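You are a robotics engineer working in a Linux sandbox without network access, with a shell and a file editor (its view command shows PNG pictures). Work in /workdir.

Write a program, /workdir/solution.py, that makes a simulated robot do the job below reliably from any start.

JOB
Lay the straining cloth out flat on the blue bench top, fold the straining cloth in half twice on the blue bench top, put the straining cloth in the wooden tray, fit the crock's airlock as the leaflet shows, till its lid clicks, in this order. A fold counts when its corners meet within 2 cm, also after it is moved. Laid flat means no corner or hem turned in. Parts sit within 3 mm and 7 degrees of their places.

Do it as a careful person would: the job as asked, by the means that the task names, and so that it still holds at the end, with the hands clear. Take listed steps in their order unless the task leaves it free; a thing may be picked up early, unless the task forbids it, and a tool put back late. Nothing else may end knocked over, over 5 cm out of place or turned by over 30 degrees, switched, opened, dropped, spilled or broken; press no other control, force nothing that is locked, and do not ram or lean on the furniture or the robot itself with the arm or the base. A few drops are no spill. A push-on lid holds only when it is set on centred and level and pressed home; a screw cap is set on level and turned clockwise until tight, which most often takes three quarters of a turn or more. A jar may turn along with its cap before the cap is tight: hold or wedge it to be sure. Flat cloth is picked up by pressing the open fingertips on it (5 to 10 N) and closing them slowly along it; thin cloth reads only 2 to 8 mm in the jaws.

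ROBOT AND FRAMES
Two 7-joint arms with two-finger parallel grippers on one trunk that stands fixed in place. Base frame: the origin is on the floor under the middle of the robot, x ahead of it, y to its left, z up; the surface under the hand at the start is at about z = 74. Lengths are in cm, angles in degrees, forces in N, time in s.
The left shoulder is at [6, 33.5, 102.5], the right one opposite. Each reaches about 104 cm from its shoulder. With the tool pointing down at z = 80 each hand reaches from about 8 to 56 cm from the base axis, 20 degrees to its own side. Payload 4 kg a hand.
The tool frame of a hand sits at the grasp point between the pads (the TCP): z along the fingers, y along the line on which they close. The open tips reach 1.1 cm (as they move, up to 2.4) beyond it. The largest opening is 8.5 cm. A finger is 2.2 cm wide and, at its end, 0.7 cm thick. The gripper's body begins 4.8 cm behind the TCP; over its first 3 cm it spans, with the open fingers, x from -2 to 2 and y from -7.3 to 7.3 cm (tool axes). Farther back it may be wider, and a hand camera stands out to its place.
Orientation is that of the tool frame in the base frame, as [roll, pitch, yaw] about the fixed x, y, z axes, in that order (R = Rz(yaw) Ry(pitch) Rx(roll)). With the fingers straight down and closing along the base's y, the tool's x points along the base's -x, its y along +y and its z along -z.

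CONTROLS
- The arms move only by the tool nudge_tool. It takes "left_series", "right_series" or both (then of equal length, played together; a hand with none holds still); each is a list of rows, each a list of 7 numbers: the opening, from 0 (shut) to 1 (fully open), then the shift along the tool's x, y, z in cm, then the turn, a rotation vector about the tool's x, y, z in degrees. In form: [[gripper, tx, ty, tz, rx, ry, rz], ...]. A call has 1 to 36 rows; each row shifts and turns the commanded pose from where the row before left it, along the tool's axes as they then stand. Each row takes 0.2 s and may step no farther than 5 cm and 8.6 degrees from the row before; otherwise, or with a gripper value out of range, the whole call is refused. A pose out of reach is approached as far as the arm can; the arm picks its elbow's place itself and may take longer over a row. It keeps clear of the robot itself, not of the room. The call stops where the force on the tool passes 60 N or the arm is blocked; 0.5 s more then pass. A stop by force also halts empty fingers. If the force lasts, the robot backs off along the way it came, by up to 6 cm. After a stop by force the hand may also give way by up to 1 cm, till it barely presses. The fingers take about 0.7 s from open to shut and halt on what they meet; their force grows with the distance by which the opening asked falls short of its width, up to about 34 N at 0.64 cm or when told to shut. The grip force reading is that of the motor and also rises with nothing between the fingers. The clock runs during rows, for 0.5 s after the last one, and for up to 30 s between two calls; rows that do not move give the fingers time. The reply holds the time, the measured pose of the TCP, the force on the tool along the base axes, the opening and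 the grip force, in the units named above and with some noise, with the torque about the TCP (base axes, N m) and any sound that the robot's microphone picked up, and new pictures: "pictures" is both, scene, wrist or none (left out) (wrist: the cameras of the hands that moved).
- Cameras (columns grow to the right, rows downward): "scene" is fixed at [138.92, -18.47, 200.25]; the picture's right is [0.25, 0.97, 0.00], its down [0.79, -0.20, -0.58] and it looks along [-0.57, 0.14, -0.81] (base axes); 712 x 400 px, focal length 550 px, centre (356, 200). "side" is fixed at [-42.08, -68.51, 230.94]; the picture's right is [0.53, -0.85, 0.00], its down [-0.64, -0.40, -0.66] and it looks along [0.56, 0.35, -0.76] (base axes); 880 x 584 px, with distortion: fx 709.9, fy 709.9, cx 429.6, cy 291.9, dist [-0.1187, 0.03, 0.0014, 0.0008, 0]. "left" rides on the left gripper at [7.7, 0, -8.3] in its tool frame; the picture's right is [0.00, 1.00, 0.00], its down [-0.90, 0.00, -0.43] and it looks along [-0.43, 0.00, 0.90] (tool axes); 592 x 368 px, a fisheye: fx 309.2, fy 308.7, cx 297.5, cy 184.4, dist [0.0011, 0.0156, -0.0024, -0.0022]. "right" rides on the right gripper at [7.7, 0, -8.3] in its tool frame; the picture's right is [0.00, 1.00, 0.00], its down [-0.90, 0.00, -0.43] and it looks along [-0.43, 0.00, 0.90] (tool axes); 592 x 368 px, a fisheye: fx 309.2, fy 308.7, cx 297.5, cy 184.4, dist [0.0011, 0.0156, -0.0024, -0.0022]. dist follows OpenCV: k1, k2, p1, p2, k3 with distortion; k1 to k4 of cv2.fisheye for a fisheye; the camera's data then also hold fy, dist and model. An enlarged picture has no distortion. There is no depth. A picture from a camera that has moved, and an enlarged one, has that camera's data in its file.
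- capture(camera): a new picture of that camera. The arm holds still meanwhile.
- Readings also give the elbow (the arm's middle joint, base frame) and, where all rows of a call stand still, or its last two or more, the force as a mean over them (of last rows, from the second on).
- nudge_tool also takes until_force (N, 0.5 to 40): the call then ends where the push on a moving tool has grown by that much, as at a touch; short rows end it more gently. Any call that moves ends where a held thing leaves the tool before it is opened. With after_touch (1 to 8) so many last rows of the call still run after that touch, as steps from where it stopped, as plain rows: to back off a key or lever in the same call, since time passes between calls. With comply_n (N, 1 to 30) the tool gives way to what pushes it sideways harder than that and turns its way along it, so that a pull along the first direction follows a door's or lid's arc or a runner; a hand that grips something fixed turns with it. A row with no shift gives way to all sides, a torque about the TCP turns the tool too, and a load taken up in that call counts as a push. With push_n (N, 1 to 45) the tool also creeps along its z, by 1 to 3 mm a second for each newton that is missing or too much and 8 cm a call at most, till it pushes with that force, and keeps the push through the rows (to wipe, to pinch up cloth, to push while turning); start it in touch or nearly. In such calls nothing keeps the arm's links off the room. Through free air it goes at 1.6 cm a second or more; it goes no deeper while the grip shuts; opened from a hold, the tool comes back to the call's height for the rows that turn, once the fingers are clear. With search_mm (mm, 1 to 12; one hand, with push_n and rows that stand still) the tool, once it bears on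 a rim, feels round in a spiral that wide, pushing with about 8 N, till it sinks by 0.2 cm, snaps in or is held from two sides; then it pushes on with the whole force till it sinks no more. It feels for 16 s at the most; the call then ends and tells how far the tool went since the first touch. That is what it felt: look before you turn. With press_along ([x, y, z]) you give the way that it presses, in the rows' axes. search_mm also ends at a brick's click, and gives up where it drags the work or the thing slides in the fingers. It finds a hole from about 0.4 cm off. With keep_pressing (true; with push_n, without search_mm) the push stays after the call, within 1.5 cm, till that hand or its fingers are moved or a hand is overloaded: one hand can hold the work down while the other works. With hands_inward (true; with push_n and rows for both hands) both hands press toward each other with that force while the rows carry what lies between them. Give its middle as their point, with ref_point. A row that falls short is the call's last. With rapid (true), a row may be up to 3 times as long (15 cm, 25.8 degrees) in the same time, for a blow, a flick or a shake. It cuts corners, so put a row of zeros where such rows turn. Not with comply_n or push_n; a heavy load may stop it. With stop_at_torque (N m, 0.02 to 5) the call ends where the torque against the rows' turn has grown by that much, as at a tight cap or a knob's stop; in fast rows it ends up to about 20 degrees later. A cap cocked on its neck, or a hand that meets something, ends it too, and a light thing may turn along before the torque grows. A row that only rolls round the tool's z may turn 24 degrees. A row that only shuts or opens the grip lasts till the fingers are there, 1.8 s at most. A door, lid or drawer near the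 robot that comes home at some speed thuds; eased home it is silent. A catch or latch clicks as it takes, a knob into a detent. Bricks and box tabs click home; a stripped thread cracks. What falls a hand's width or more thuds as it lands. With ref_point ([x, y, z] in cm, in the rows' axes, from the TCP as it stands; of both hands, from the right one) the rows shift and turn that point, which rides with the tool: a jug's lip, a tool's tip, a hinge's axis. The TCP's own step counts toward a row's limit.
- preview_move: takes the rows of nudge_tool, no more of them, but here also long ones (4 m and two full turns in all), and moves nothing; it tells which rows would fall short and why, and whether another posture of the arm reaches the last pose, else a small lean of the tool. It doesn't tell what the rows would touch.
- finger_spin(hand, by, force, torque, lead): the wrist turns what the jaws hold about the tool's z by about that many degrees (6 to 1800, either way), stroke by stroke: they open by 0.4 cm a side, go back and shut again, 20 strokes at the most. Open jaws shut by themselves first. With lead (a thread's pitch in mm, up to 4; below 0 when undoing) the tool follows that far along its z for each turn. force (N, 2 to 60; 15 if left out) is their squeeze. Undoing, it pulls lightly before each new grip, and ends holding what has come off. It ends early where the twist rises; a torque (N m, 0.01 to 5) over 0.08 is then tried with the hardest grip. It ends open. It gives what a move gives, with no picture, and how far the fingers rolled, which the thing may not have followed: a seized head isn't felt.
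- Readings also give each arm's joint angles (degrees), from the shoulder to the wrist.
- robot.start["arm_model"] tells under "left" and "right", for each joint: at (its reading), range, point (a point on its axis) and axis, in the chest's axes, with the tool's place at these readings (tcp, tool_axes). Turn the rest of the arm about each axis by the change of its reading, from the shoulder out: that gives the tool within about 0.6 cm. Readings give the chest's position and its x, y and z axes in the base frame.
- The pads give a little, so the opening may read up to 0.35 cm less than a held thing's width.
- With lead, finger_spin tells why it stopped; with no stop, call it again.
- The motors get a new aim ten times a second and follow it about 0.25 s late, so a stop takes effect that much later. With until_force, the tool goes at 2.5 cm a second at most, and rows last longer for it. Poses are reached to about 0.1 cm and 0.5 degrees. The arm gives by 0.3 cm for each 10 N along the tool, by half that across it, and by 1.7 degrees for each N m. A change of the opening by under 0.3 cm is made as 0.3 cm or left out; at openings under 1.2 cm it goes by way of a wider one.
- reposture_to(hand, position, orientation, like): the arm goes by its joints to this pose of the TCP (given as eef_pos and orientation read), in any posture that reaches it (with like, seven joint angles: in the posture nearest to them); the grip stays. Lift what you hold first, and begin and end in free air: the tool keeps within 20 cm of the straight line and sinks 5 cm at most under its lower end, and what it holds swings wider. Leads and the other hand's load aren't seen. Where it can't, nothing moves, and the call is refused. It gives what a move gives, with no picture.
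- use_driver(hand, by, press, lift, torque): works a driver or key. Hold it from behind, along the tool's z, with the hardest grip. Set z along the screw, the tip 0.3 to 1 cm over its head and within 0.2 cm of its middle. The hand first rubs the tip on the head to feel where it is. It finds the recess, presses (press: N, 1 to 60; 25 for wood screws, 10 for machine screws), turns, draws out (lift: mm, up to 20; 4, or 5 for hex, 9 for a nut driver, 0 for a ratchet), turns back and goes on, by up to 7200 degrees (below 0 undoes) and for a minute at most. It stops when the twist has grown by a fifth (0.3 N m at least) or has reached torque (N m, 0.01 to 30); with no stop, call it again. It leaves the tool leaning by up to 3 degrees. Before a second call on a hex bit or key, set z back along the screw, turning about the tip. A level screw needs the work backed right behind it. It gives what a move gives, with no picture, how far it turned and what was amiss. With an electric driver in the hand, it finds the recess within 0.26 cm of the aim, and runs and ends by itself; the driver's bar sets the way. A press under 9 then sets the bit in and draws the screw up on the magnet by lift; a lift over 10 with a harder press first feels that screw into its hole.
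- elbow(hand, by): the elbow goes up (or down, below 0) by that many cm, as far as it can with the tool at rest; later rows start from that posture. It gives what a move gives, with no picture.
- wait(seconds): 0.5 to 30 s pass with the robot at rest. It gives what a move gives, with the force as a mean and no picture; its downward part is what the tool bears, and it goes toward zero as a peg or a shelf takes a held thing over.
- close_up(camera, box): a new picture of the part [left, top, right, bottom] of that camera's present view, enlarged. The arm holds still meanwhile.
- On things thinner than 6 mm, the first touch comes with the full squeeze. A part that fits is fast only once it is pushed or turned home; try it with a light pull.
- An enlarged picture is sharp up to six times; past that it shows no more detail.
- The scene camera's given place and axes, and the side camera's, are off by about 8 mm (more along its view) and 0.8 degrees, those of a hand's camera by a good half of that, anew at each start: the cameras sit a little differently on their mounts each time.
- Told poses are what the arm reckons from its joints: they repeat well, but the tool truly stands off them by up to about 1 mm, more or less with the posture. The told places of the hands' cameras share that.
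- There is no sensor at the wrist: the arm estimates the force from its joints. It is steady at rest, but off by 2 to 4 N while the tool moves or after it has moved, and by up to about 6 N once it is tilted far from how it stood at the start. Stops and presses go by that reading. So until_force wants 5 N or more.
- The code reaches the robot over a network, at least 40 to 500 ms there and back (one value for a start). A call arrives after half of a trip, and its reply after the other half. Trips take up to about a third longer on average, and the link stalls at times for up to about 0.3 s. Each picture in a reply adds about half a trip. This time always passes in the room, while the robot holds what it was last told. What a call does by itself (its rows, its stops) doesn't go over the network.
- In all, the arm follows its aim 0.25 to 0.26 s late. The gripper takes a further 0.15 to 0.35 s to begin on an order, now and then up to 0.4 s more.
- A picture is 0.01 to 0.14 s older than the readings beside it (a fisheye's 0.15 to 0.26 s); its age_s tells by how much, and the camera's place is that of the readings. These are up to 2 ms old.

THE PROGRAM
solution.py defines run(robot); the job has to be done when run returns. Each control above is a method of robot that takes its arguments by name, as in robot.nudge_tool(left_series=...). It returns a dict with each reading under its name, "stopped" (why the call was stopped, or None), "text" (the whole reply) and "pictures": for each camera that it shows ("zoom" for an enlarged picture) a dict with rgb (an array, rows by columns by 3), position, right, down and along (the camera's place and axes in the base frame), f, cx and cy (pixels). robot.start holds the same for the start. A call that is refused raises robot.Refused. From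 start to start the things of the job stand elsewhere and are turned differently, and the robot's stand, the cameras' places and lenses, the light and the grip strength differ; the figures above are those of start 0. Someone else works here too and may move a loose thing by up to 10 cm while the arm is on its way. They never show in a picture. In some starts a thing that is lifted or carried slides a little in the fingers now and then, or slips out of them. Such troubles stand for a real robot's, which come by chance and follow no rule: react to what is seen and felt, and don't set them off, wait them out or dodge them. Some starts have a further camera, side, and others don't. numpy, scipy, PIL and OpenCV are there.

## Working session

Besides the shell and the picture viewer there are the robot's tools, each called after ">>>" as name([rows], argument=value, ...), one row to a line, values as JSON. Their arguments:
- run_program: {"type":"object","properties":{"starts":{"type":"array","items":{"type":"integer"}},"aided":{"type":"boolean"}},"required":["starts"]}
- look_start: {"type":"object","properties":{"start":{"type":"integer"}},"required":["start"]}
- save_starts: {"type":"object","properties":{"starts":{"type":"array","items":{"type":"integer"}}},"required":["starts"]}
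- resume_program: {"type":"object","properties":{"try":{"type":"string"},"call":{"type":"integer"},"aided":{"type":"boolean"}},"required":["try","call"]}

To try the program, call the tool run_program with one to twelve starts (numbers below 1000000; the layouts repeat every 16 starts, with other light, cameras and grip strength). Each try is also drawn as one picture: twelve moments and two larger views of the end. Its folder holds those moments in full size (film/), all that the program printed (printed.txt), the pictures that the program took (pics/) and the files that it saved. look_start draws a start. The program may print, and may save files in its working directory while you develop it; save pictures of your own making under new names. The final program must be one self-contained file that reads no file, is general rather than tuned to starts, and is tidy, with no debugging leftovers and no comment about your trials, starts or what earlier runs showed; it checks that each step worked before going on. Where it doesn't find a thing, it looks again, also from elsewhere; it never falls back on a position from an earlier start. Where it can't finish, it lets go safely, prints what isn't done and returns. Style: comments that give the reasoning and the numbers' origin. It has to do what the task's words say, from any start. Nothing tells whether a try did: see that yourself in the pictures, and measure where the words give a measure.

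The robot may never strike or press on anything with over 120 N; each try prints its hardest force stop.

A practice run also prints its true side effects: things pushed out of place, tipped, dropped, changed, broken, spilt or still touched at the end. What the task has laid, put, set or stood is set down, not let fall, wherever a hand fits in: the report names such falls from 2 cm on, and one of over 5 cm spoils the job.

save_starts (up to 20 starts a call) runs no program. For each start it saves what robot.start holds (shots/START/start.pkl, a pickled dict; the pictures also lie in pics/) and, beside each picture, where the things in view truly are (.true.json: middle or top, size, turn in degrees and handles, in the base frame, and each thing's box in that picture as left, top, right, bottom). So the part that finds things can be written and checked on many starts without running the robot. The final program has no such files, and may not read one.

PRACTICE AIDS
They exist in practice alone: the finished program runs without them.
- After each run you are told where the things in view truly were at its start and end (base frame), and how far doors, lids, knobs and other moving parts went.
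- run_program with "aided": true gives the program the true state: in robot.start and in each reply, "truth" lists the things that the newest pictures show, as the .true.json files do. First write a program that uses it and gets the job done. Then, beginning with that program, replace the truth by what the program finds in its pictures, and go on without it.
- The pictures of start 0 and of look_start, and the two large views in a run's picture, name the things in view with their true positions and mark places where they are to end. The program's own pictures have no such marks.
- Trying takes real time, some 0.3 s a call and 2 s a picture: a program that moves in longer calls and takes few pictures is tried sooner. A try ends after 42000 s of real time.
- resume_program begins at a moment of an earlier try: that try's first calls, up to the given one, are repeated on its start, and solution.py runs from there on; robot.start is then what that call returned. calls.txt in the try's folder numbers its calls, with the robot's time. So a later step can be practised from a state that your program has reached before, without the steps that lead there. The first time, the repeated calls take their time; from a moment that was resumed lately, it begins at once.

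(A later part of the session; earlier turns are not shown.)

```bash
cd /workdir; ls; wc -l src/*; cat src/h_cloth.py
```

```text
__pycache__
chk.py
cm.py
dev
dv.py
e1.py
e2.py
e22.py
e22b.py
e3.py
e31.py
e32.py
e33.py
e4.py
e40.py
e41.py
e42.py
e50.py
ed.py
ikfit.py
kin.py
lg.sh
log.txt
mk.sh
mkres.py
mock.py
mock2.py
mont.py
pics
r.sh
r4.sh
rr.sh
runs
shots
show.py
sl.py
solution.py
solution_022.py
solution_029.py
src
src_015
src_016
src_017
src_018
src_020
src_021
src_022
src_029
src_031
src_032
src_037
st.py
start0
sum7.py
t1.py
t10.py
t11.py
t12.py
t13.py
t14.py
t15.py
t16.py
t17.py
t18.py
t19.py
t2.py
t20.py
t21.py
t22.py
t23.py
t24.py
t25.py
t26.py
t27.py
t28.py
t29.py
t3.py
t30.py
t31.py
t32.py
t33.py
t34.py
t35.py
t36.py
t37.py
t38.py
t39.py
t4.py
t40.py
t41.py
t42.py
t43.py
t44.py
t45.py
t46.py
t47.py
t48.py
t49.py
t5.py
t50.py
t51.py
t52.py
t53.py
t54.py
t55.py
t56.py
t57.py
t6.py
t7.py
t8.py
t9.py
v
   233 src/a_geom.py
   165 src/b_arms.py
   197 src/c_see.py
   144 src/d_find.py
    44 src/e_circle.py
   145 src/f_cloth_see.py
   151 src/g_site.py
   608 src/h_cloth.py
   418 src/i_airlock.py
    47 src/j_run.py
  2152 total
# -------------------------------------------------------------------------------------- handling the cloth

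# A pinch from above crumples what it takes, so it serves only to open the heap. For the rest the cloth is slid
# over the bench's edge and taken by its faces, the fingers pointing along that edge.
PINCH = 5.0                             # opening that gathers enough cloth to hold
BEFORE_EDGE = FINGER_HALF + 0.4         # from the bench's edge to the middle of the fingers
LOW_DIP = 22                            # of the fingers, beside the bench
HIGH_DIPS = 50, 58, 66                  # with the hand's body over it; the steeper, the more the corners curl
TOE = 7                                 # keeps the hand's body clear of the bench's edge
LAYER = 0.2                             # the cloth's thickness
MISS = 2.0                              # from the task
AJAR = 1.5                              # opening for pressing: shut fingertips would nip the top layer
SINK, SPLAY = 0.9, 0.2                  # how far arm and pads give under 12 N on leaning fingers: up, and inward
THICKEST = 1.5                          # four layers in the jaws read under 1 cm
PULL = 2.5                              # takes out the ridge that shutting on an edge throws up
PATIENCE = 1300                         # s; laying flat takes 100 to 300 and the rest of the cloth 350
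ROLLED = -162                           # the held edge turned over, as far as the last joint allows

Pinch = namedtuple('Pinch', 'cost xy azimuth way inward')

# A grip by the faces:
#   overhang  of the cloth over the bench's edge
#   bite      how far the fingertips reach in from the cloth's side
#   slack     how much each hand then gives in, since shutting draws the cloth taut
#   opening   of the fingers as they come in, and
#   height    over the bench at which they meet
#   lead      rows by which the left hand shuts first: squashing a bend, the right one drags a loose top layer
#   release   height at which the slack just lets the edge sag onto what is below; any lower, it buckles and creases
#             at the fingertips, and the corners stay curled
#   ahead     of the fingertips and
#   outside   them the corner then comes to lie: what was in the fingers, and what the sagging edge gives back
Grip = namedtuple('Grip', 'overhang bite slack opening height lead release ahead outside')
SINGLE = Grip(2.0, 2.5, 0.4, 6.5, 0.2, 0, 1.4, 1.0, 2.9)    # most of a finger's width; more droops and creases
DOUBLE = Grip(2.6, 2.8, 0.5, 6.5, 0.3, 4, 1.9, 2.0, 4.1)    # for a layer that lies back a little
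PACKET = Grip(2.8, 3.2, 0.5, 7.5, 0.5, 4, 3.0, 2.7, 5.0)    # deeper still, and wider, for the bend
BEND = 1.7                              # height of a fold's round bend


def face_approach(hand, xy, opening):
    """From above to beside the cloth. Tipping over far from the body leads the wrist round its limits."""
    x, y = xy
    s = SIDE[hand]
    return [dipped(hand, lambda dip: tip_at(tip, sideways(hand, dip, 0, toe), opening), dip) for tip, dip, toe in (
        ((58, y + 14 * s, 99), 48, 0), ((55, y + 4 * s, 96), 27, 0), ((max(46, x + 6), y + 4 * s, 93), LOW_DIP, 0),
        ((max(38, x + 2), y + 3.5 * s, TOP + 14), LOW_DIP, -2), ((x - 1.3, y + 3 * s, TOP + 8), LOW_DIP, -4),
        ((x - 1.3, y + 3 * s, TOP + 3), LOW_DIP, 2), ((x - 1, y + 3 * s, TOP - 0.4), LOW_DIP, TOE))]


def face_closing(hand, xy, grip):
    """In over the corner and shut. The hand gives way meanwhile, so the lower fingertip rises straight up."""
    R, dip = sideways(hand, LOW_DIP, 0, TOE), math.radians(LOW_DIP)
    gaps = [grip.opening * k for k in (1, 0.8, 0.62, 0.45, 0.28, 0.14, 0)]

    def place(gap):
        inward = gap / 2 * math.sin(dip) + (TIP - tip_length(gap)) * math.cos(dip)
        return np.r_[xy + inward * unit(R[:2, 2]), TOP + grip.height - 0.09 * gap]

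    # The fingers follow an order about a row later than the arm.
    shut, wait = [tip_at(place(was), R, gap) for was, gap in zip(gaps, gaps[1:] + [0])], [None] * grip.lead
    return [tip_at(place(gaps[0]), R, gaps[0], 4), *(shut + wait if hand == 'left' else wait + shut), Way(rows=2)]


def face_hold(hand, xy, height, dip, roll, toe=0):
    tip = np.r_[xy, TOP + height]
    return dipped(hand, lambda dip: above(xy, height, within_reach(hand, tip, sideways(hand, dip, roll, toe), AHEAD)),
                  dip)


def face_release(hand, way, gap=2.0):
    """Open, and draw the lower finger out from under the cloth."""
    return [Way(way.p + aside * SIDE[hand] * LEFT + up * UP, way.R, gap, rows)
            for aside, up, rows in ((0, 0, 5), (2.8, 0.7, 4), (3.4, 4, 1))]


def fold_ways(hand, start, end, last, dip):
    """Up inside the half circle, so the lower half is never lifted, and the hand rolls over with the edge.

    Down at 25 degrees, so the upper half is drawn out as it is laid: on a steeper way it hangs straight and pleats.
    """
    arch = [(-0.9, 0.24), (-0.7, 0.48), (-0.35, 0.6), (0, 0.57), (0.35, 0.43), (0.66, 0.28), (0.87, 0.17), (1, 0)]
    return [face_hold(hand, start + (end - start) * (1 + along) / 2, max(last, height * distance(start, end) / 2),
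                      np.interp(k, [0.4, 0.9], [LOW_DIP, dip]), max(ROLLED, -198 * k), TOE * (0.5 - 1.5 * k))
            for k, (along, height) in zip(np.arange(1, 9) / 8, arch)]


def pressing(hand, xy, height, R):
    return touching(xy, height, within_reach(hand, np.r_[xy, TOP + height], R), AJAR)


def draw_places(depth, last):
    """Drawing the cloth up over the bench's edge strokes it out. x from that edge and height of the grips, in two
    stages: hanging free and lowered in front of the bench, then drawn in until the tail lies 1 cm inside the edge.
    """
    return [(-3.2, 39), (-3.2, 14)], [(3, 4.5), (20, 4), (depth - 0.2, 4), (depth + 0.8, 2.5), (depth + 0.8, last)]


def pinch_choices(hand, cloth, target, closing, posts, turn=0.0):
    """Ways to pinch as near to target as both fingers land on cloth, if possible along closing; best first.

    turn is how far the cloth will be turned afterward.
    """
    spots, choices = target + grid(7, 0.35), []
    for azimuth in range(-90, 91, 15):
        wide, along = heading(azimuth), heading(azimuth + 90)
        feet = np.array([s * (PINCH / 2 + 0.6) * along + k * wide for s in (1, 0, -1) for k in (-0.7, 0.7)])
        off = distance(spots, target) + 20 * (1 - cloth.plan.at(cloth.mask, spots[:, None] + feet).min(1))
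        xy = spots[off.argmin()]
        for lean in (-15, 0, 15, 25, 35, 45):
            way = touching(xy, 0, downward(azimuth, lean), PINCH)
            cost = (off.min() + 2.5 * abs(wide @ closing) + 0.02 * abs(lean - 10) + 0.004 * abs(azimuth + turn)
                    + 3 * strain(hand, way) + np.interp(clearance(way, posts), [-5, 0.3, 1.5], [100, 2.4, 0]))
            choices.append(Pinch(cost, xy, azimuth, way, along * np.sign(along @ (cloth.centre - xy))))
    return sorted(choices, key=lambda choice: choice.cost)[:30]


def pinch_pair(cloth, targets, posts):
    """Cost and pinches of the best way to take hold at two targets, each a place and a direction of closing."""
    turn = wrap(90 - angle_of(targets[0][0] - targets[1][0]))
    lefts, rights = (pinch_choices(hand, cloth, *target, posts, turn) for hand, target in zip(HANDS, targets))
    best, right_arms = (20, None), [arm_balls('right', right.way) for right in rights]      # dearer is out of reach
    for left in lefts:
        left_arm = arm_balls('left', left.way)
        for right, right_arm in zip(rights, right_arms):
            if left.cost + right.cost < best[0] and distance(left.xy, right.xy) > 10:       # room for both bodies
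                room = arms_apart(left_arm, right_arm)
                cost = left.cost + right.cost + 2 * max(0, 4 - room)
                if room > 1.5 and cost < best[0]:
                    best = (cost, {'left': left, 'right': right})
    return best


class ClothWork:
    """Laying flat, folding and putting away, all done in one lane of the bench."""

    def __init__(self, site):
        self.site, self.arms, self.edge = site, site.arms, site.bench.edge
        self.lane = self.dip = None
        self.choose_lane(LENGTH, WIDTH)

    def choose_lane(self, depth, width):
        """y of the lane: as far left, for the left arm's reach, as leaves that hand room by the small things."""
        middle, posts = (self.site.bench.left + self.site.bench.right) / 2, posts_of(self.site.things)
        # The right half of the bench is free, and 6 cm more; that has to hold the cloth, or the tray once it is
        # folded. Farther right, the other hand would meet the tray at the far end of a cloth that lies lengthwise.
        lanes = middle - np.arange(13 if width > 25 else 7, 21 if depth == LENGTH else 24)
        reach = depth if depth > 25 else 1.5 * depth + 10                   # the packet goes on into the tray

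        def room(lane, dip):
            start = np.array([self.edge - BEFORE_EDGE, lane + width / 2 - SINGLE.bite + 1])
            draw = [face_hold('left', start + (reach + 2.2 - x, 0), SINGLE.release, dip, ROLLED, -TOE)
                    for x in (0, 3.5, 7, 12, 18, 24)]
            ways = face_approach('left', start, SINGLE.opening) + draw
            if depth > 25:
                ways += fold_ways('left', start - (PULL, 0), start + (depth - 1.2 - PULL, 0), SINGLE.release, dip)
            ways += [way for held in (draw[0], draw[1], ways[-1]) for way in face_release('left', held)]
            return min(1.3, min(clearance(way, posts) for way in ways))

        _, self.lane, self.dip = max((room(lane, dip) - 0.07 * dip, lane, dip) for lane in lanes for dip in HIGH_DIPS)

    def both(self, ways, hands=HANDS):
        return {hand: ways(hand) for hand in hands}

    def down(self, hands):
        return unit(np.mean([-self.arms.R[hand][2] for hand in hands], 0)).tolist()

    def holders(self):
        return [hand for hand in HANDS if self.arms.opening[hand] == 0 and self.arms.gap(hand) > 0.05]

    def check_hold(self):
        if len(self.holders()) < 2:
            raise Trouble('a hand does not hold the cloth')

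    def width(self):
        return distance(self.arms.tip('left'), self.arms.tip('right'))

    # ---- sliding

    def slide(self, spots, pivot, target, turn):
        """Press the cloth at two spots, and move it so that pivot goes to target."""
        arms = self.arms

        def pose(hand, k, height, dip, outward=0.0):
            spot = spots[hand] + outward * SIDE[hand] * unit(spots['left'] - spots['right'])
            # The pads twist the cloth under them, so it turns a thirtieth more than the line between them.
            xy = pivot + (target - pivot) * k + spun(spot - pivot, turn * k * 0.965)
            return pressing(hand, xy, height, turned(UP, turn * (k - 0.5)) @ sideways(hand, dip))

        dip = max((80, 70, 60),
                  key=lambda dip: min(4, arms_apart(*(arm_balls(hand, pose(hand, 1, 0, dip)) for hand in HANDS))))
        arms.go(self.both(lambda hand: [arms.raised(hand, 95)] + [pose(hand, 0, z, dip) for z in (20, 3)]))
        # push_n would creep along the leaning fingers and push up a ridge between them. So the hands are sent
        # straight down, far enough for 12 N: with much less, the lower layers lag behind.
        pressed = [self.both(lambda hand: pose(hand, k, -SINK, dip, SPLAY))
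                   for k in np.linspace(0, 1, int(abs(turn) / 5) + 2)]
        arms.play(self.both(lambda hand: [pose(hand, 0, 0.6, dip), pressed[0][hand]._replace(rows=3)]), 1.1)
        stopped = arms.play(self.both(lambda hand: [ways[hand] for ways in pressed[1:]] + [Way()]), 1.5)
        apart = unit(arms.p['left'] - arms.p['right'])      # only once the fingers are well over any bend
        arms.play(self.both(lambda hand: [arms.shifted(hand, 2 * UP), arms.shifted(hand, 5 * UP),
                                          arms.shifted(hand, 8 * UP + 2 * SIDE[hand] * apart)]))
        self.site.cloth_y += target[1] - pivot[1]
        peek('slid')  #DEV
        if stopped:
            raise Trouble('sliding the cloth was stopped')

    def quarter_turn(self, outline, see):
        """Turn the folded cloth to the left.

        Each hand presses near the side that goes ahead, so nothing buckles. On the small packet the hands would
        cross that way, but it is stiff enough to be pressed by its other diagonal.
        """
        middle, (depth, width) = outline.corners.mean(0), outline.size
        self.choose_lane(width, depth)
        spot = spun((5 - depth / 2, width / 2 - 5) if width > 25 else (5, 5), outline.angle)
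        self.slide(self.both(lambda hand: middle + SIDE[hand] * spot), middle,
                   np.array([self.edge + 3 + width / 2, self.lane]), 90 - outline.angle)
        return see(outline.size[::-1])

    def slide_near_side(self, outline, x):
        """Bring the near side to x, square and into the lane, each hand leading with the side that goes ahead."""
        left, right = outline.corners[:2]
        near, angle = (left + right) / 2, angle_of(left - right) - 90 if outline.size[1] > 23 else outline.angle
        spots = {}
        for hand, corner, gap in zip(HANDS, outline.corners, outline.gaps[::-1]):
            along = 6.5 if corner[0] > x - 0.9 else max(6.5, outline.size[0] - gap - 6.5)
            spots[hand] = corner + spun((along, -4.5 * SIDE[hand]), angle)
        self.slide(spots, near, np.array([x, np.clip(near[1], self.lane - 2, self.lane)]), -angle)

    def see(self, size):
        """The outline of the cloth, which has to be a rectangle of this size."""
        cloth = self.site.see_cloth()
        outline = cloth.outline([size])
        note(cloth, outline)  #DEV
        if outline.spill > 3 or outline.gaps[2:].max() > 3:
            raise Trouble('the cloth has lost its shape')
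        outline.corners[:2, 1] = cloth.front(size[0]).corners[:2, 1]        # a ridge may have drawn them together
< truncated lines 360-473 >
...[pose(hand, 0.45, attempt)], empty), 1.1)
            arms.play(self.both(stroke, empty), push_n=7 + attempt, press_along=self.down(empty))
            arms.play(self.both(lambda hand: [arms.shifted(hand, 0.25 * UP)], empty))
            arms.squeeze(empty)
            empty = [hand for hand in empty if arms.gap(hand) < 0.18]       # two layers read 0.24 or more
            if not empty:
                return
            arms.play(self.both(lambda hand: [Way(gap=3), arms.shifted(hand, 2 * UP, PINCH)], empty))
        self.let_go(pinches)
        raise Trouble('the pinch took no cloth')

    def let_go(self, hands):
        """Open outward, so that the inner finger doesn't push the cloth, and rise."""
        arms = self.arms
        arms.play(self.both(lambda hand: [arms.shifted(hand, 1.7 * SIDE[hand] * LEFT + z * UP, 3.4, rows)
                                          for z, rows in ((0, 3), (0, 1), (2, 2), (6, 1))], hands))

    def carried(self, hand, x, height, width, azimuth=0.0):
        xy = np.array([self.edge + x, self.lane + SIDE[hand] * width / 2])
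        R = sideways(hand, 80, -SIDE[hand] * azimuth)
        return above(xy, height, within_reach(hand, np.r_[xy, TOP + height], R))

    def lay_down(self):
        """Lift whatever is held clear, and lay it down along the lane. This also gives a heap a new shape.

        With the tray in the lane, one hand lays it down sideways, between the tray and the bench's edge.
        """
        arms, before_tray = self.arms, self.site.tray.centre[1] > self.lane - 15
        hands = self.holders()[-1 if before_tray else -2:]
        idle = [hand for hand in HANDS if hand not in hands]
        if idle:
            arms.play(self.both(lambda hand: [Way(gap=3.4), arms.shifted(hand, 4 * SIDE[hand] * LEFT + 3 * UP)], idle))
        if hands == ['left']:
            arms.make_room(self.lane - 34)
        elif idle:
            arms.rest(idle)
        if hands:
            width = min(self.width(), 24) if len(hands) == 2 else 8
            x = min(10, np.mean([arms.tip(hand)[0] for hand in hands]) - self.edge)
            down = ([(10, 46, -16), (10, 24, -12), (10, 3, 24)] if before_tray
                    else [(8, 46, width), (16, 20, width), (26, 3, width)])
            for stage in ([(x, 46, width)], down):
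                arms.play(self.both(lambda hand: [self.carried(hand, *place) for place in stage], hands), 3)
            self.let_go(hands)
            self.site.cloth_y = self.lane
            arms.rest()

    # ---- laying flat

    def pinch_pass(self, pinches):
        """Pinch with both hands, stretch the cloth between them and draw it over the edge."""
        arms = self.arms
        self.choose_lane(LENGTH, WIDTH)
        self.pinch(pinches)
        left, right = (pinches[hand].xy for hand in HANDS)
        width, x = np.clip(self.width(), 10, 24), (left[0] + right[0]) / 2 - self.edge
        turn = wrap(90 - angle_of(left - right))

        def pose(hand, x, height):
            untwisted = pinches[hand].azimuth + turn        # more than a quarter turn from there rolls the side in
            return self.carried(hand, x, height, width, np.clip(0, untwisted - 90, untwisted + 90))

        arms.go(self.both(lambda hand: [arms.shifted(hand, 5 * UP), pose(hand, x / 2 + 5, 24), pose(hand, 10, 39)]),
                4, 0.8)
        self.check_hold()
        apart = LEFT * (33 - width) / 2
        arms.play(self.both(lambda hand: [arms.shifted(hand, SIDE[hand] * apart)]), 0.5, until_force=6)
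        width = self.width() - 0.8
        arms.squeeze(HANDS)
        self.check_hold()
        peek('taut')  #DEV
        for stage, step in zip(draw_places(LENGTH, 0.4), (3.5, 2.5)):
            arms.go(self.both(lambda hand: [pose(hand, *place) for place in stage]), step, 1)
            self.check_hold()
        self.let_go(HANDS)
        self.site.cloth_y = self.lane

    def draw_by_faces(self, tips, lane, hang, draw):
        """Lift what is held by its faces, hang it in front of the bench and draw it in, as draw_places tells."""
        arms, half = self.arms, (tips['left'][1] - tips['right'][1]) / 2

        def pose(hand, x, height, dip, roll):
            y = np.interp(height, [22, 39], [lane, max(lane, -20)])         # high up, the right wrist needs that
            return face_hold(hand, np.array([self.edge + x, y + half * SIDE[hand]]), height, dip, roll, -TOE)

        lift = [(0, 7, LOW_DIP, -20), (1, 14, 24, -45), (2, 22, 26, -70), (-1, 31, 28, -90)]
        arms.go_warily(self.both(lambda hand: [pose(hand, *place) for place in lift if place[1] <= hang[0][1]]), 2.5)
        self.check_hold()
        arms.go_warily(self.both(lambda hand: [pose(hand, *place, 30, -90) for place in hang]), 3.5)
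        self.check_hold()
        peek('hung')  #DEV
        arms.go(self.both(lambda hand: [pose(hand, *place, self.dip, ROLLED) for place in draw]), 2.5, 1)
        self.check_hold()

    def face_pass(self, front):
        """Take the near corners by their faces and draw the cloth over the edge."""
        tips = self.take_corners(front, SINGLE._replace(slack=0.2), self.see_front)[1]
        self.draw_by_faces(tips, self.lane, *draw_places(front.size[0], SINGLE.release))
        self.let_go_of_faces()

    def reshuffle(self, cloth):
        """Lift the cloth by the point that sticks out most, which is likely to be a corner."""
        target = cloth.rim[distance(cloth.rim, cloth.centre).argmax()]
        self.arms.rest()
        self.pinch({'right': pinch_choices('right', cloth, target, unit(target - cloth.centre), self.site.posts())[0]})
        self.arms.play({'right': [self.arms.shifted('right', 5 * UP)]})
        self.lay_down()

    def best_side(self, cloth, outline, tried):
        """The side that is most nearly all there, and pinches at its ends. The far one was held last: least likely."""
        posts, options = self.site.posts(), []
        if outline is None:                             # too crumpled to show its shape, but stripes mark the hems
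            ends = cloth.hem_ends()
            if ends:
                options.append((*pinch_pair(cloth, [(end, across(run)) for end, run in ends], posts), 'hem'))
        else:
            for side, ends in {'near': [0, 1], 'right': [1, 2], 'left': [3, 0], 'far': [3, 2]}.items():
                cost, pinches = pinch_pair(cloth, [(outline.tips[k], unit(outline.corners[k] - cloth.centre))
                                                   for k in ends], posts)
                missing = distance(*outline.corners[ends]) - distance(*outline.tips[ends])
                cost = missing + 0.2 * outline.gaps[ends].sum() + cost / 3 + 3 * tried.count(side) + 4 * (side == 'far')
                options.append((cost, pinches, side))
        print('SIDES', [(side, round(float(cost), 1)) for cost, _, side in options])  #DEV
        _, pinches, side = min((option for option in options if option[1]), key=lambda option: option[0],
                               default=(0, None, None))
        return side, pinches

    def lay_flat(self):
        """Returns the outline once all four corners show and every side has its length.

        A pass straightens the side that hangs down, but not one beside it that is turned in. Pinches keep turning
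        sides in, so the faces are taken whenever the near side is straight, even if that holds such a flap fast:
        the next pass, by another side, then lets it hang.
        """
        best, moves, since = 0, [], 0                   # since counts the moves when the cloth last got more open
        while self.arms.last['time'] < PATIENCE:
            cloth = self.site.see_cloth()
            outline = cloth.outline(WHOLE) if cloth.open >= 0.45 else None
            note(cloth, outline)  #DEV
            if cloth.open > best + 0.03:
                best, since = cloth.open, len(moves)
            # Clean corners read within 0.5 cm of the rectangle's, turned ones 1.2 or more. Between lie those
            # that keep a curl, and these have to do once stroking hasn't taken it out.
            allowed = min(1.1, 0.8 + 0.1 * moves.count('stroke'))
            spread = outline and outline.spill < 2 and max(np.tile(outline.size[::-1], 2) - sides_of(outline)) < 1.3
            if spread and outline.gaps.max() <= allowed:
                return outline
            front = cloth.front(outline.size[0]) if cloth.open > 0.55 else None
            print('FRONT', front and (front.angle, front.size, front.gaps), moves)  #DEV
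            repeats = 3 if front and front.size[1] > outline.size[1] - 2 else 1
            try:
                if len(moves) - since > (6 if outline else 2):
                    best = 0
                    moves.append('lift')
                    self.reshuffle(cloth)
                elif spread and outline.gaps.max() < 2.2 and moves[-1:] == ['faces']:
                    moves.append('stroke')
                    for k in np.flatnonzero(outline.gaps > allowed):
                        self.turn_back(outline, k)
                elif (front and front.gaps[:2].max() < 1.7 and front.size[1] > 23
                      and moves[-repeats:] != ['faces'] * repeats):
                    moves.append('faces')
                    self.face_pass(front)
                else:
                    side, pinches = self.best_side(cloth, outline, moves[since:])
                    moves.append(side)
                    if pinches:
                        self.pinch_pass(pinches)
                    else:
                        self.reshuffle(cloth)
            except Trouble as trouble:
                print('Laying the cloth flat:', trouble)
                self.lay_down()
        raise Trouble('the cloth would not lie flat')

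    # ---- folding and putting away

    def fold(self, outline, grip):
        """Fold the near side onto the far one. Returns the new outline."""
        arms, second = self.arms, grip is DOUBLE
        outline, tips = self.take_corners(outline, grip, self.see)
        tips = self.both(lambda hand: tips[hand] - (PULL, 0))
        far, forward = dict(zip(HANDS, outline.corners[:1:-1] - (PULL, 0))), heading(outline.angle)

        def ways(hand):
            corner, ahead, outside, last = far[hand], grip.ahead, grip.outside * SIDE[hand], grip.release
            if second and hand == 'right':              # the corners meet on the left; here a bend lands on a bend
                corner, ahead, outside = far['left'], ahead + 1.5, grip.outside + distance(*tips.values())
                last = BEND + 1
            return fold_ways(hand, tips[hand], corner - ahead * forward - outside * across(forward), last, self.dip)

        arms.go(self.both(lambda hand: [face_hold(hand, tips[hand], 0.6, LOW_DIP, 0, TOE / 2)]), 0.7, 1)
        peek('pulled')  #DEV
        arms.go_warily(self.both(lambda hand: ways(hand)[:4]), 2.5)
        self.check_hold()
        arms.go(self.both(lambda hand: ways(hand)[4:6]), 2, 0.7)
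        # The far corners have moved with the pull. From here each hand's camera sees its own.
        counting = ['left'] if second else HANDS
        for hand in counting:
            far[hand] = corner_near(self.site.eyes.whole(hand), far[hand], -forward, -SIDE[hand] * across(forward))
            print('FAR', hand, far[hand], 'was', outline.corners[3 - HANDS.index(hand)], _cloth())  #DEV
        arms.go(self.both(lambda hand: ways(hand)[6:]), 1.5, 0.4)
        self.check_hold()
        self.let_go_of_faces(bend=second)
        folded = self.see(outline.size * (0.5, 1))
        # Corners that miss each other by d make the whole wider by d, or deeper by half of it; the bend takes 1 cm.
        # One that goes too far also shows as such.
        misses = sides_of(folded) * (1, 2, 1, 2) + (0, 1, 0, 1) - np.tile(outline.size[::-1], 2)
        if second:                                      # carrying the packet spreads a miss on the right to the left
            misses = [sides_of(folded)[2] - sides_of(outline)[2], misses[1], misses[3]]
        beyond = [distance(corner, far[hand]) for hand, corner in zip(counting, folded.corners[:1:-1])]
        print('MISSES', np.array(misses), np.array(beyond))  #DEV
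        curled = not second and folded.gaps.max() > 1.2                     # as when laying flat
        if curled or max(misses) > MISS or max(beyond) > MISS + 0.6:        # the lower layer gets dragged on a little
            raise Trouble('the corners of the fold do not meet')
        if min(misses) < 0.8 - MISS:                    # what is short lies in a pleat, and comes out when carried
            raise Trouble('the fold has a pleat')
        return folded

    def fold_twice(self, outline):
        return self.fold(self.quarter_turn(self.fold(outline, SINGLE), self.see), DOUBLE)

    def put_in_tray(self, packet):
        """Turn the packet so that the left hand can hold its four corners together, and draw it in over the wall."""
        site, size = self.site, packet.size[::-1]
        behind = self.edge - PACKET.overhang + size[0] + 2.5 + TRAY_SIDE / 2
        tips = self.take_corners(self.quarter_turn(packet, self.see_front), PACKET, self.see_front,
                                 lambda: site.move_tray((behind, self.lane), 0))[1]
        (x, y), wall = site.tray.centre - (self.edge, 0), TRAY_TOP - TOP
        end = x + size[0] / 2 - PACKET.ahead
        self.draw_by_faces(tips, y - 0.5, [(-3.2, 22), (-3.2, 13)],
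                           [(3, wall + 2), (x - 7, wall + 2), (end - 3, PACKET.release), (end, PACKET.release)])
        self.let_go_of_faces(bend=True)
        self.pat(self.check_in_tray(size, MISS).corners[3] - 1.6)
        self.check_in_tray(size, MISS / 2 + 0.1)        # a miss makes it longer by half, as after folding

    def pat(self, xy):
        """The upper corners keep the slope that they had in the fingers. Pressing lays them down."""
        arms, R = self.arms, sideways('left', 80)
        arms.rest(['right'])
        arms.go({'left': [pressing('left', xy, height, R) for height in (20, 5)]})
        arms.play({'left': [pressing('left', xy, 1.5, R)]}, 1.1)
        arms.play({'left': [Way(rows=10)]}, push_n=8, press_along=self.down(['left']))
        peek('pinned')  #DEV
        arms.play({'left': [arms.shifted('left', 1.5 * UP), arms.shifted('left', 10 * UP)]})
        peek('patted')  #DEV

    def check_in_tray(self, size, allowed):
        """The packet's outline. If it is larger than it should be by more than allowed, it goes back on the bench."""
        cloth = self.site.see_cloth_in_tray()
        outline = cloth and cloth.outline([size])
        note(cloth, outline)  #DEV
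        if (not outline or outline.gaps.max() > MISS + 0.5
                or max(outline.spill, *(sides_of(outline) - np.tile(size[::-1], 2))) > allowed):
            if cloth:
                self.reshuffle(cloth)
            raise Trouble('the cloth does not lie folded in the tray')
        return outline
```

```bash
cd /workdir; sed -n 205,325p src/h_cloth.py; cat src/j_run.py
```

```text
    def quarter_turn(self, outline, see):
        """Turn the folded cloth to the left.

        Each hand presses near the side that goes ahead, so nothing buckles. On the small packet the hands would
        cross that way, but it is stiff enough to be pressed by its other diagonal.
        """
        middle, (depth, width) = outline.corners.mean(0), outline.size
        self.choose_lane(width, depth)
        spot = spun((5 - depth / 2, width / 2 - 5) if width > 25 else (5, 5), outline.angle)
        self.slide(self.both(lambda hand: middle + SIDE[hand] * spot), middle,
                   np.array([self.edge + 3 + width / 2, self.lane]), 90 - outline.angle)
        return see(outline.size[::-1])

    def slide_near_side(self, outline, x):
        """Bring the near side to x, square and into the lane, each hand leading with the side that goes ahead."""
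        left, right = outline.corners[:2]
        near, angle = (left + right) / 2, angle_of(left - right) - 90 if outline.size[1] > 23 else outline.angle
        spots = {}
        for hand, corner, gap in zip(HANDS, outline.corners, outline.gaps[::-1]):
            along = 6.5 if corner[0] > x - 0.9 else max(6.5, outline.size[0] - gap - 6.5)
            spots[hand] = corner + spun((along, -4.5 * SIDE[hand]), angle)
        self.slide(spots, near, np.array([x, np.clip(near[1], self.lane - 2, self.lane)]), -angle)

    def see(self, size):
        """The outline of the cloth, which has to be a rectangle of this size."""
        cloth = self.site.see_cloth()
        outline = cloth.outline([size])
        note(cloth, outline)  #DEV
        if outline.spill > 3 or outline.gaps[2:].max() > 3:
            raise Trouble('the cloth has lost its shape')
        outline.corners[:2, 1] = cloth.front(size[0]).corners[:2, 1]        # a ridge may have drawn them together
        return outline

    def see_front(self, size):
        cloth = self.site.see_cloth()
        note(cloth, cloth.front(size[0]))  #DEV
        return cloth.front(size[0])

    def at_edge(self, outline, overhang, see):
        """Slide the cloth so that it overhangs. Returns the outline there.

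        What overhangs droops out of sight, so the amount has to come from the slide, which is good to 3 mm, and
        that has to begin with the near side wholly on the bench.
        """
        self.choose_lane(*outline.size)
        for _ in range(6):
            x = outline.corners[:2, 0]
            on_bench = x.min() > self.edge + 0.3
            self.slide_near_side(outline, self.edge - overhang if on_bench else x.mean() + 4.5)
            outline = see(outline.size)
            over = self.edge - outline.corners[:2, 0]
            if on_bench and over.min() > -0.1 and over.max() < overhang + 1.3:
                return outline
        raise Trouble("the cloth would not slide to the bench's edge")

    def turn_back(self, outline, k):
        """A pinch can leave a corner creased over. One hand holds the cloth down and the other strokes it back."""
        arms, corner = self.arms, outline.corners[k]
        hand, other = HANDS if k in (0, 3) else HANDS[::-1]
        inward = unit(outline.corners[k - 1] - corner) + unit(outline.corners[k - 3] - corner)

        def pose(hand, inside, height):
            return pressing(hand, corner + inside * inward, height, sideways(hand, 70))

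        arms.go({each: [arms.raised(each, 95), pose(each, inside, 20), pose(each, inside, 3)]
                 for each, inside in ((hand, 3.3), (other, 15))})
        arms.play({other: [pose(other, 15, 0.7)]}, 1.1)
        arms.play({other: [Way(rows=8)]}, push_n=7, press_along=self.down([other]), keep_pressing=True)
        peek('pinned')  #DEV
        arms.play({hand: [pose(hand, 3.3, LAYER + 0.15), pose(hand, -0.5, LAYER), pose(hand, -1, 3)]}, 0.7)
        arms.play(self.both(lambda each: [arms.shifted(each, 1.5 * UP), arms.shifted(each, 7 * UP)]))

    # ---- taking hold and letting go

    def take_corners(self, outline, grip, see, meanwhile=None):
        """Take the near corners by their faces. Returns the outline at that time and where the fingertips belong."""
        arms = self.arms
        for _ in range(3):
            outline = self.at_edge(outline, grip.overhang, see)
            if meanwhile:
                meanwhile()
            tips = {hand: np.array([self.edge - BEFORE_EDGE, corner[1] - grip.bite * SIDE[hand]])
                    for hand, corner in zip(HANDS, outline.corners)}
            approach = self.both(lambda hand: face_approach(hand, tips[hand], grip.opening))
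            arms.go(self.both(lambda hand: [arms.raised(hand, 98), approach[hand][0]]), 4.8, 1.5)
            arms.lift_elbow('right', 25)
            arms.lift_elbow('left', 8)
            arms.go_warily(self.both(lambda hand: approach[hand][1:5]), 4.5)
            arms.go(self.both(lambda hand: approach[hand][5:]), 4.5, 0.35)
            wrists('beside')  #DEV
            stopped = arms.play(self.both(lambda hand: face_closing(hand, tips[hand], grip)), 1.5)
            if not stopped:
                arms.squeeze(HANDS)
            wrists('faced'); peek('faced')  #DEV
            if not stopped and max(map(arms.gap, HANDS)) > THICKEST:
                self.edge -= 0.3                        # they have shut on the bench, so it is nearer than it seemed
            elif not stopped and len(self.holders()) == 2:
                ridge = max(0, sides_of(outline)[2] - sides_of(outline)[0])
                return outline, self.both(lambda hand: tips[hand] + (0, (ridge / 2 - grip.slack) * SIDE[hand]))
            print('The fingers missed a corner.')
            arms.play(self.both(lambda hand: [Way(gap=grip.opening)] + approach[hand][::-1]), 3)
            outline = see(outline.size)
        raise Trouble('the corners could not be taken')

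    def let_go_of_faces(self, bend=False):
        """Where the right hand holds a bend, that springs open and clings: it goes first, while the left holds on."""
        arms = self.arms
        held = self.both(lambda hand: Way(arms.p[hand], arms.R[hand]))
        peek('down')  #DEV
        if bend:
            arms.play({'right': face_release('right', held['right'], 2 * BEND)})
            peek('half')  #DEV
        arms.play(self.both(lambda hand: face_release(hand, held[hand]), ['left'] if bend else HANDS))
        peek('free')  #DEV
        self.site.cloth_y = (arms.tip('left')[1] + arms.tip('right')[1]) / 2

        def clear(hand):
            tip = arms.tip(hand) + 10 * UP + 2 * SIDE[hand] * LEFT
            return [eased(hand, tip_at(tip, within_reach(hand, tip, held[hand].R)))]

        arms.play(self.both(clear))
# -------------------------------------------------------------------------------------------------- the job

CLOTH_STEPS = ['lay the cloth flat', 'fold it twice', 'put it in the tray']
AIRLOCK_STEPS = {name: 'fit the ' + name for name in PARTS}


def put_cloth_away(site, to_do):
    """The tray stands where the cloth has to be spread, so it waits in the back corner and is then put back."""
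    home, work = site.tray, ClothWork(site)
    corner = (site.bench.edge + 55, site.bench.right + 12.8)
    print('lane', work.lane, 'bench', site.bench, site.tray, site.things)  #DEV
    try:
        while site.arms.last['time'] < PATIENCE:
            try:
                to_do.update(CLOTH_STEPS)
                site.move_tray(corner, 0, site.heap.rim)
                flat = work.lay_flat()
                to_do.discard(CLOTH_STEPS[0])
                packet = work.fold_twice(flat)
                to_do.discard(CLOTH_STEPS[1])
                work.put_in_tray(packet)
                to_do.discard(CLOTH_STEPS[2])
                return
            except Trouble as trouble:
                print('Trouble with the cloth after %d s: %s.' % (site.arms.last['time'], trouble))
                work.lay_down()
        raise Trouble('no go at the cloth succeeded')
    finally:
        site.move_tray(home.centre, home.angle)


def run(robot):
    site, steps = Site(robot), CLOTH_STEPS + list(AIRLOCK_STEPS.values())
    to_do = set(steps)
    try:
        site.survey()
        put_cloth_away(site, to_do)
        site.arms.rest()
        site.arms.make_room(site.bench.right + 12)
        airlock = Airlock(site)
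        for name, step in AIRLOCK_STEPS.items():
            airlock.fit(name)
            to_do.discard(step)
        print('Done.')
    except (Trouble, robot.Refused) as trouble:
        print('Stopped: %s. Not done: %s.' % (trouble, ', '.join(step for step in steps if step in to_do)))
    site.arms.play({hand: [site.arms.raised(hand, 104), Arms.REST[hand]] for hand in HANDS})
```

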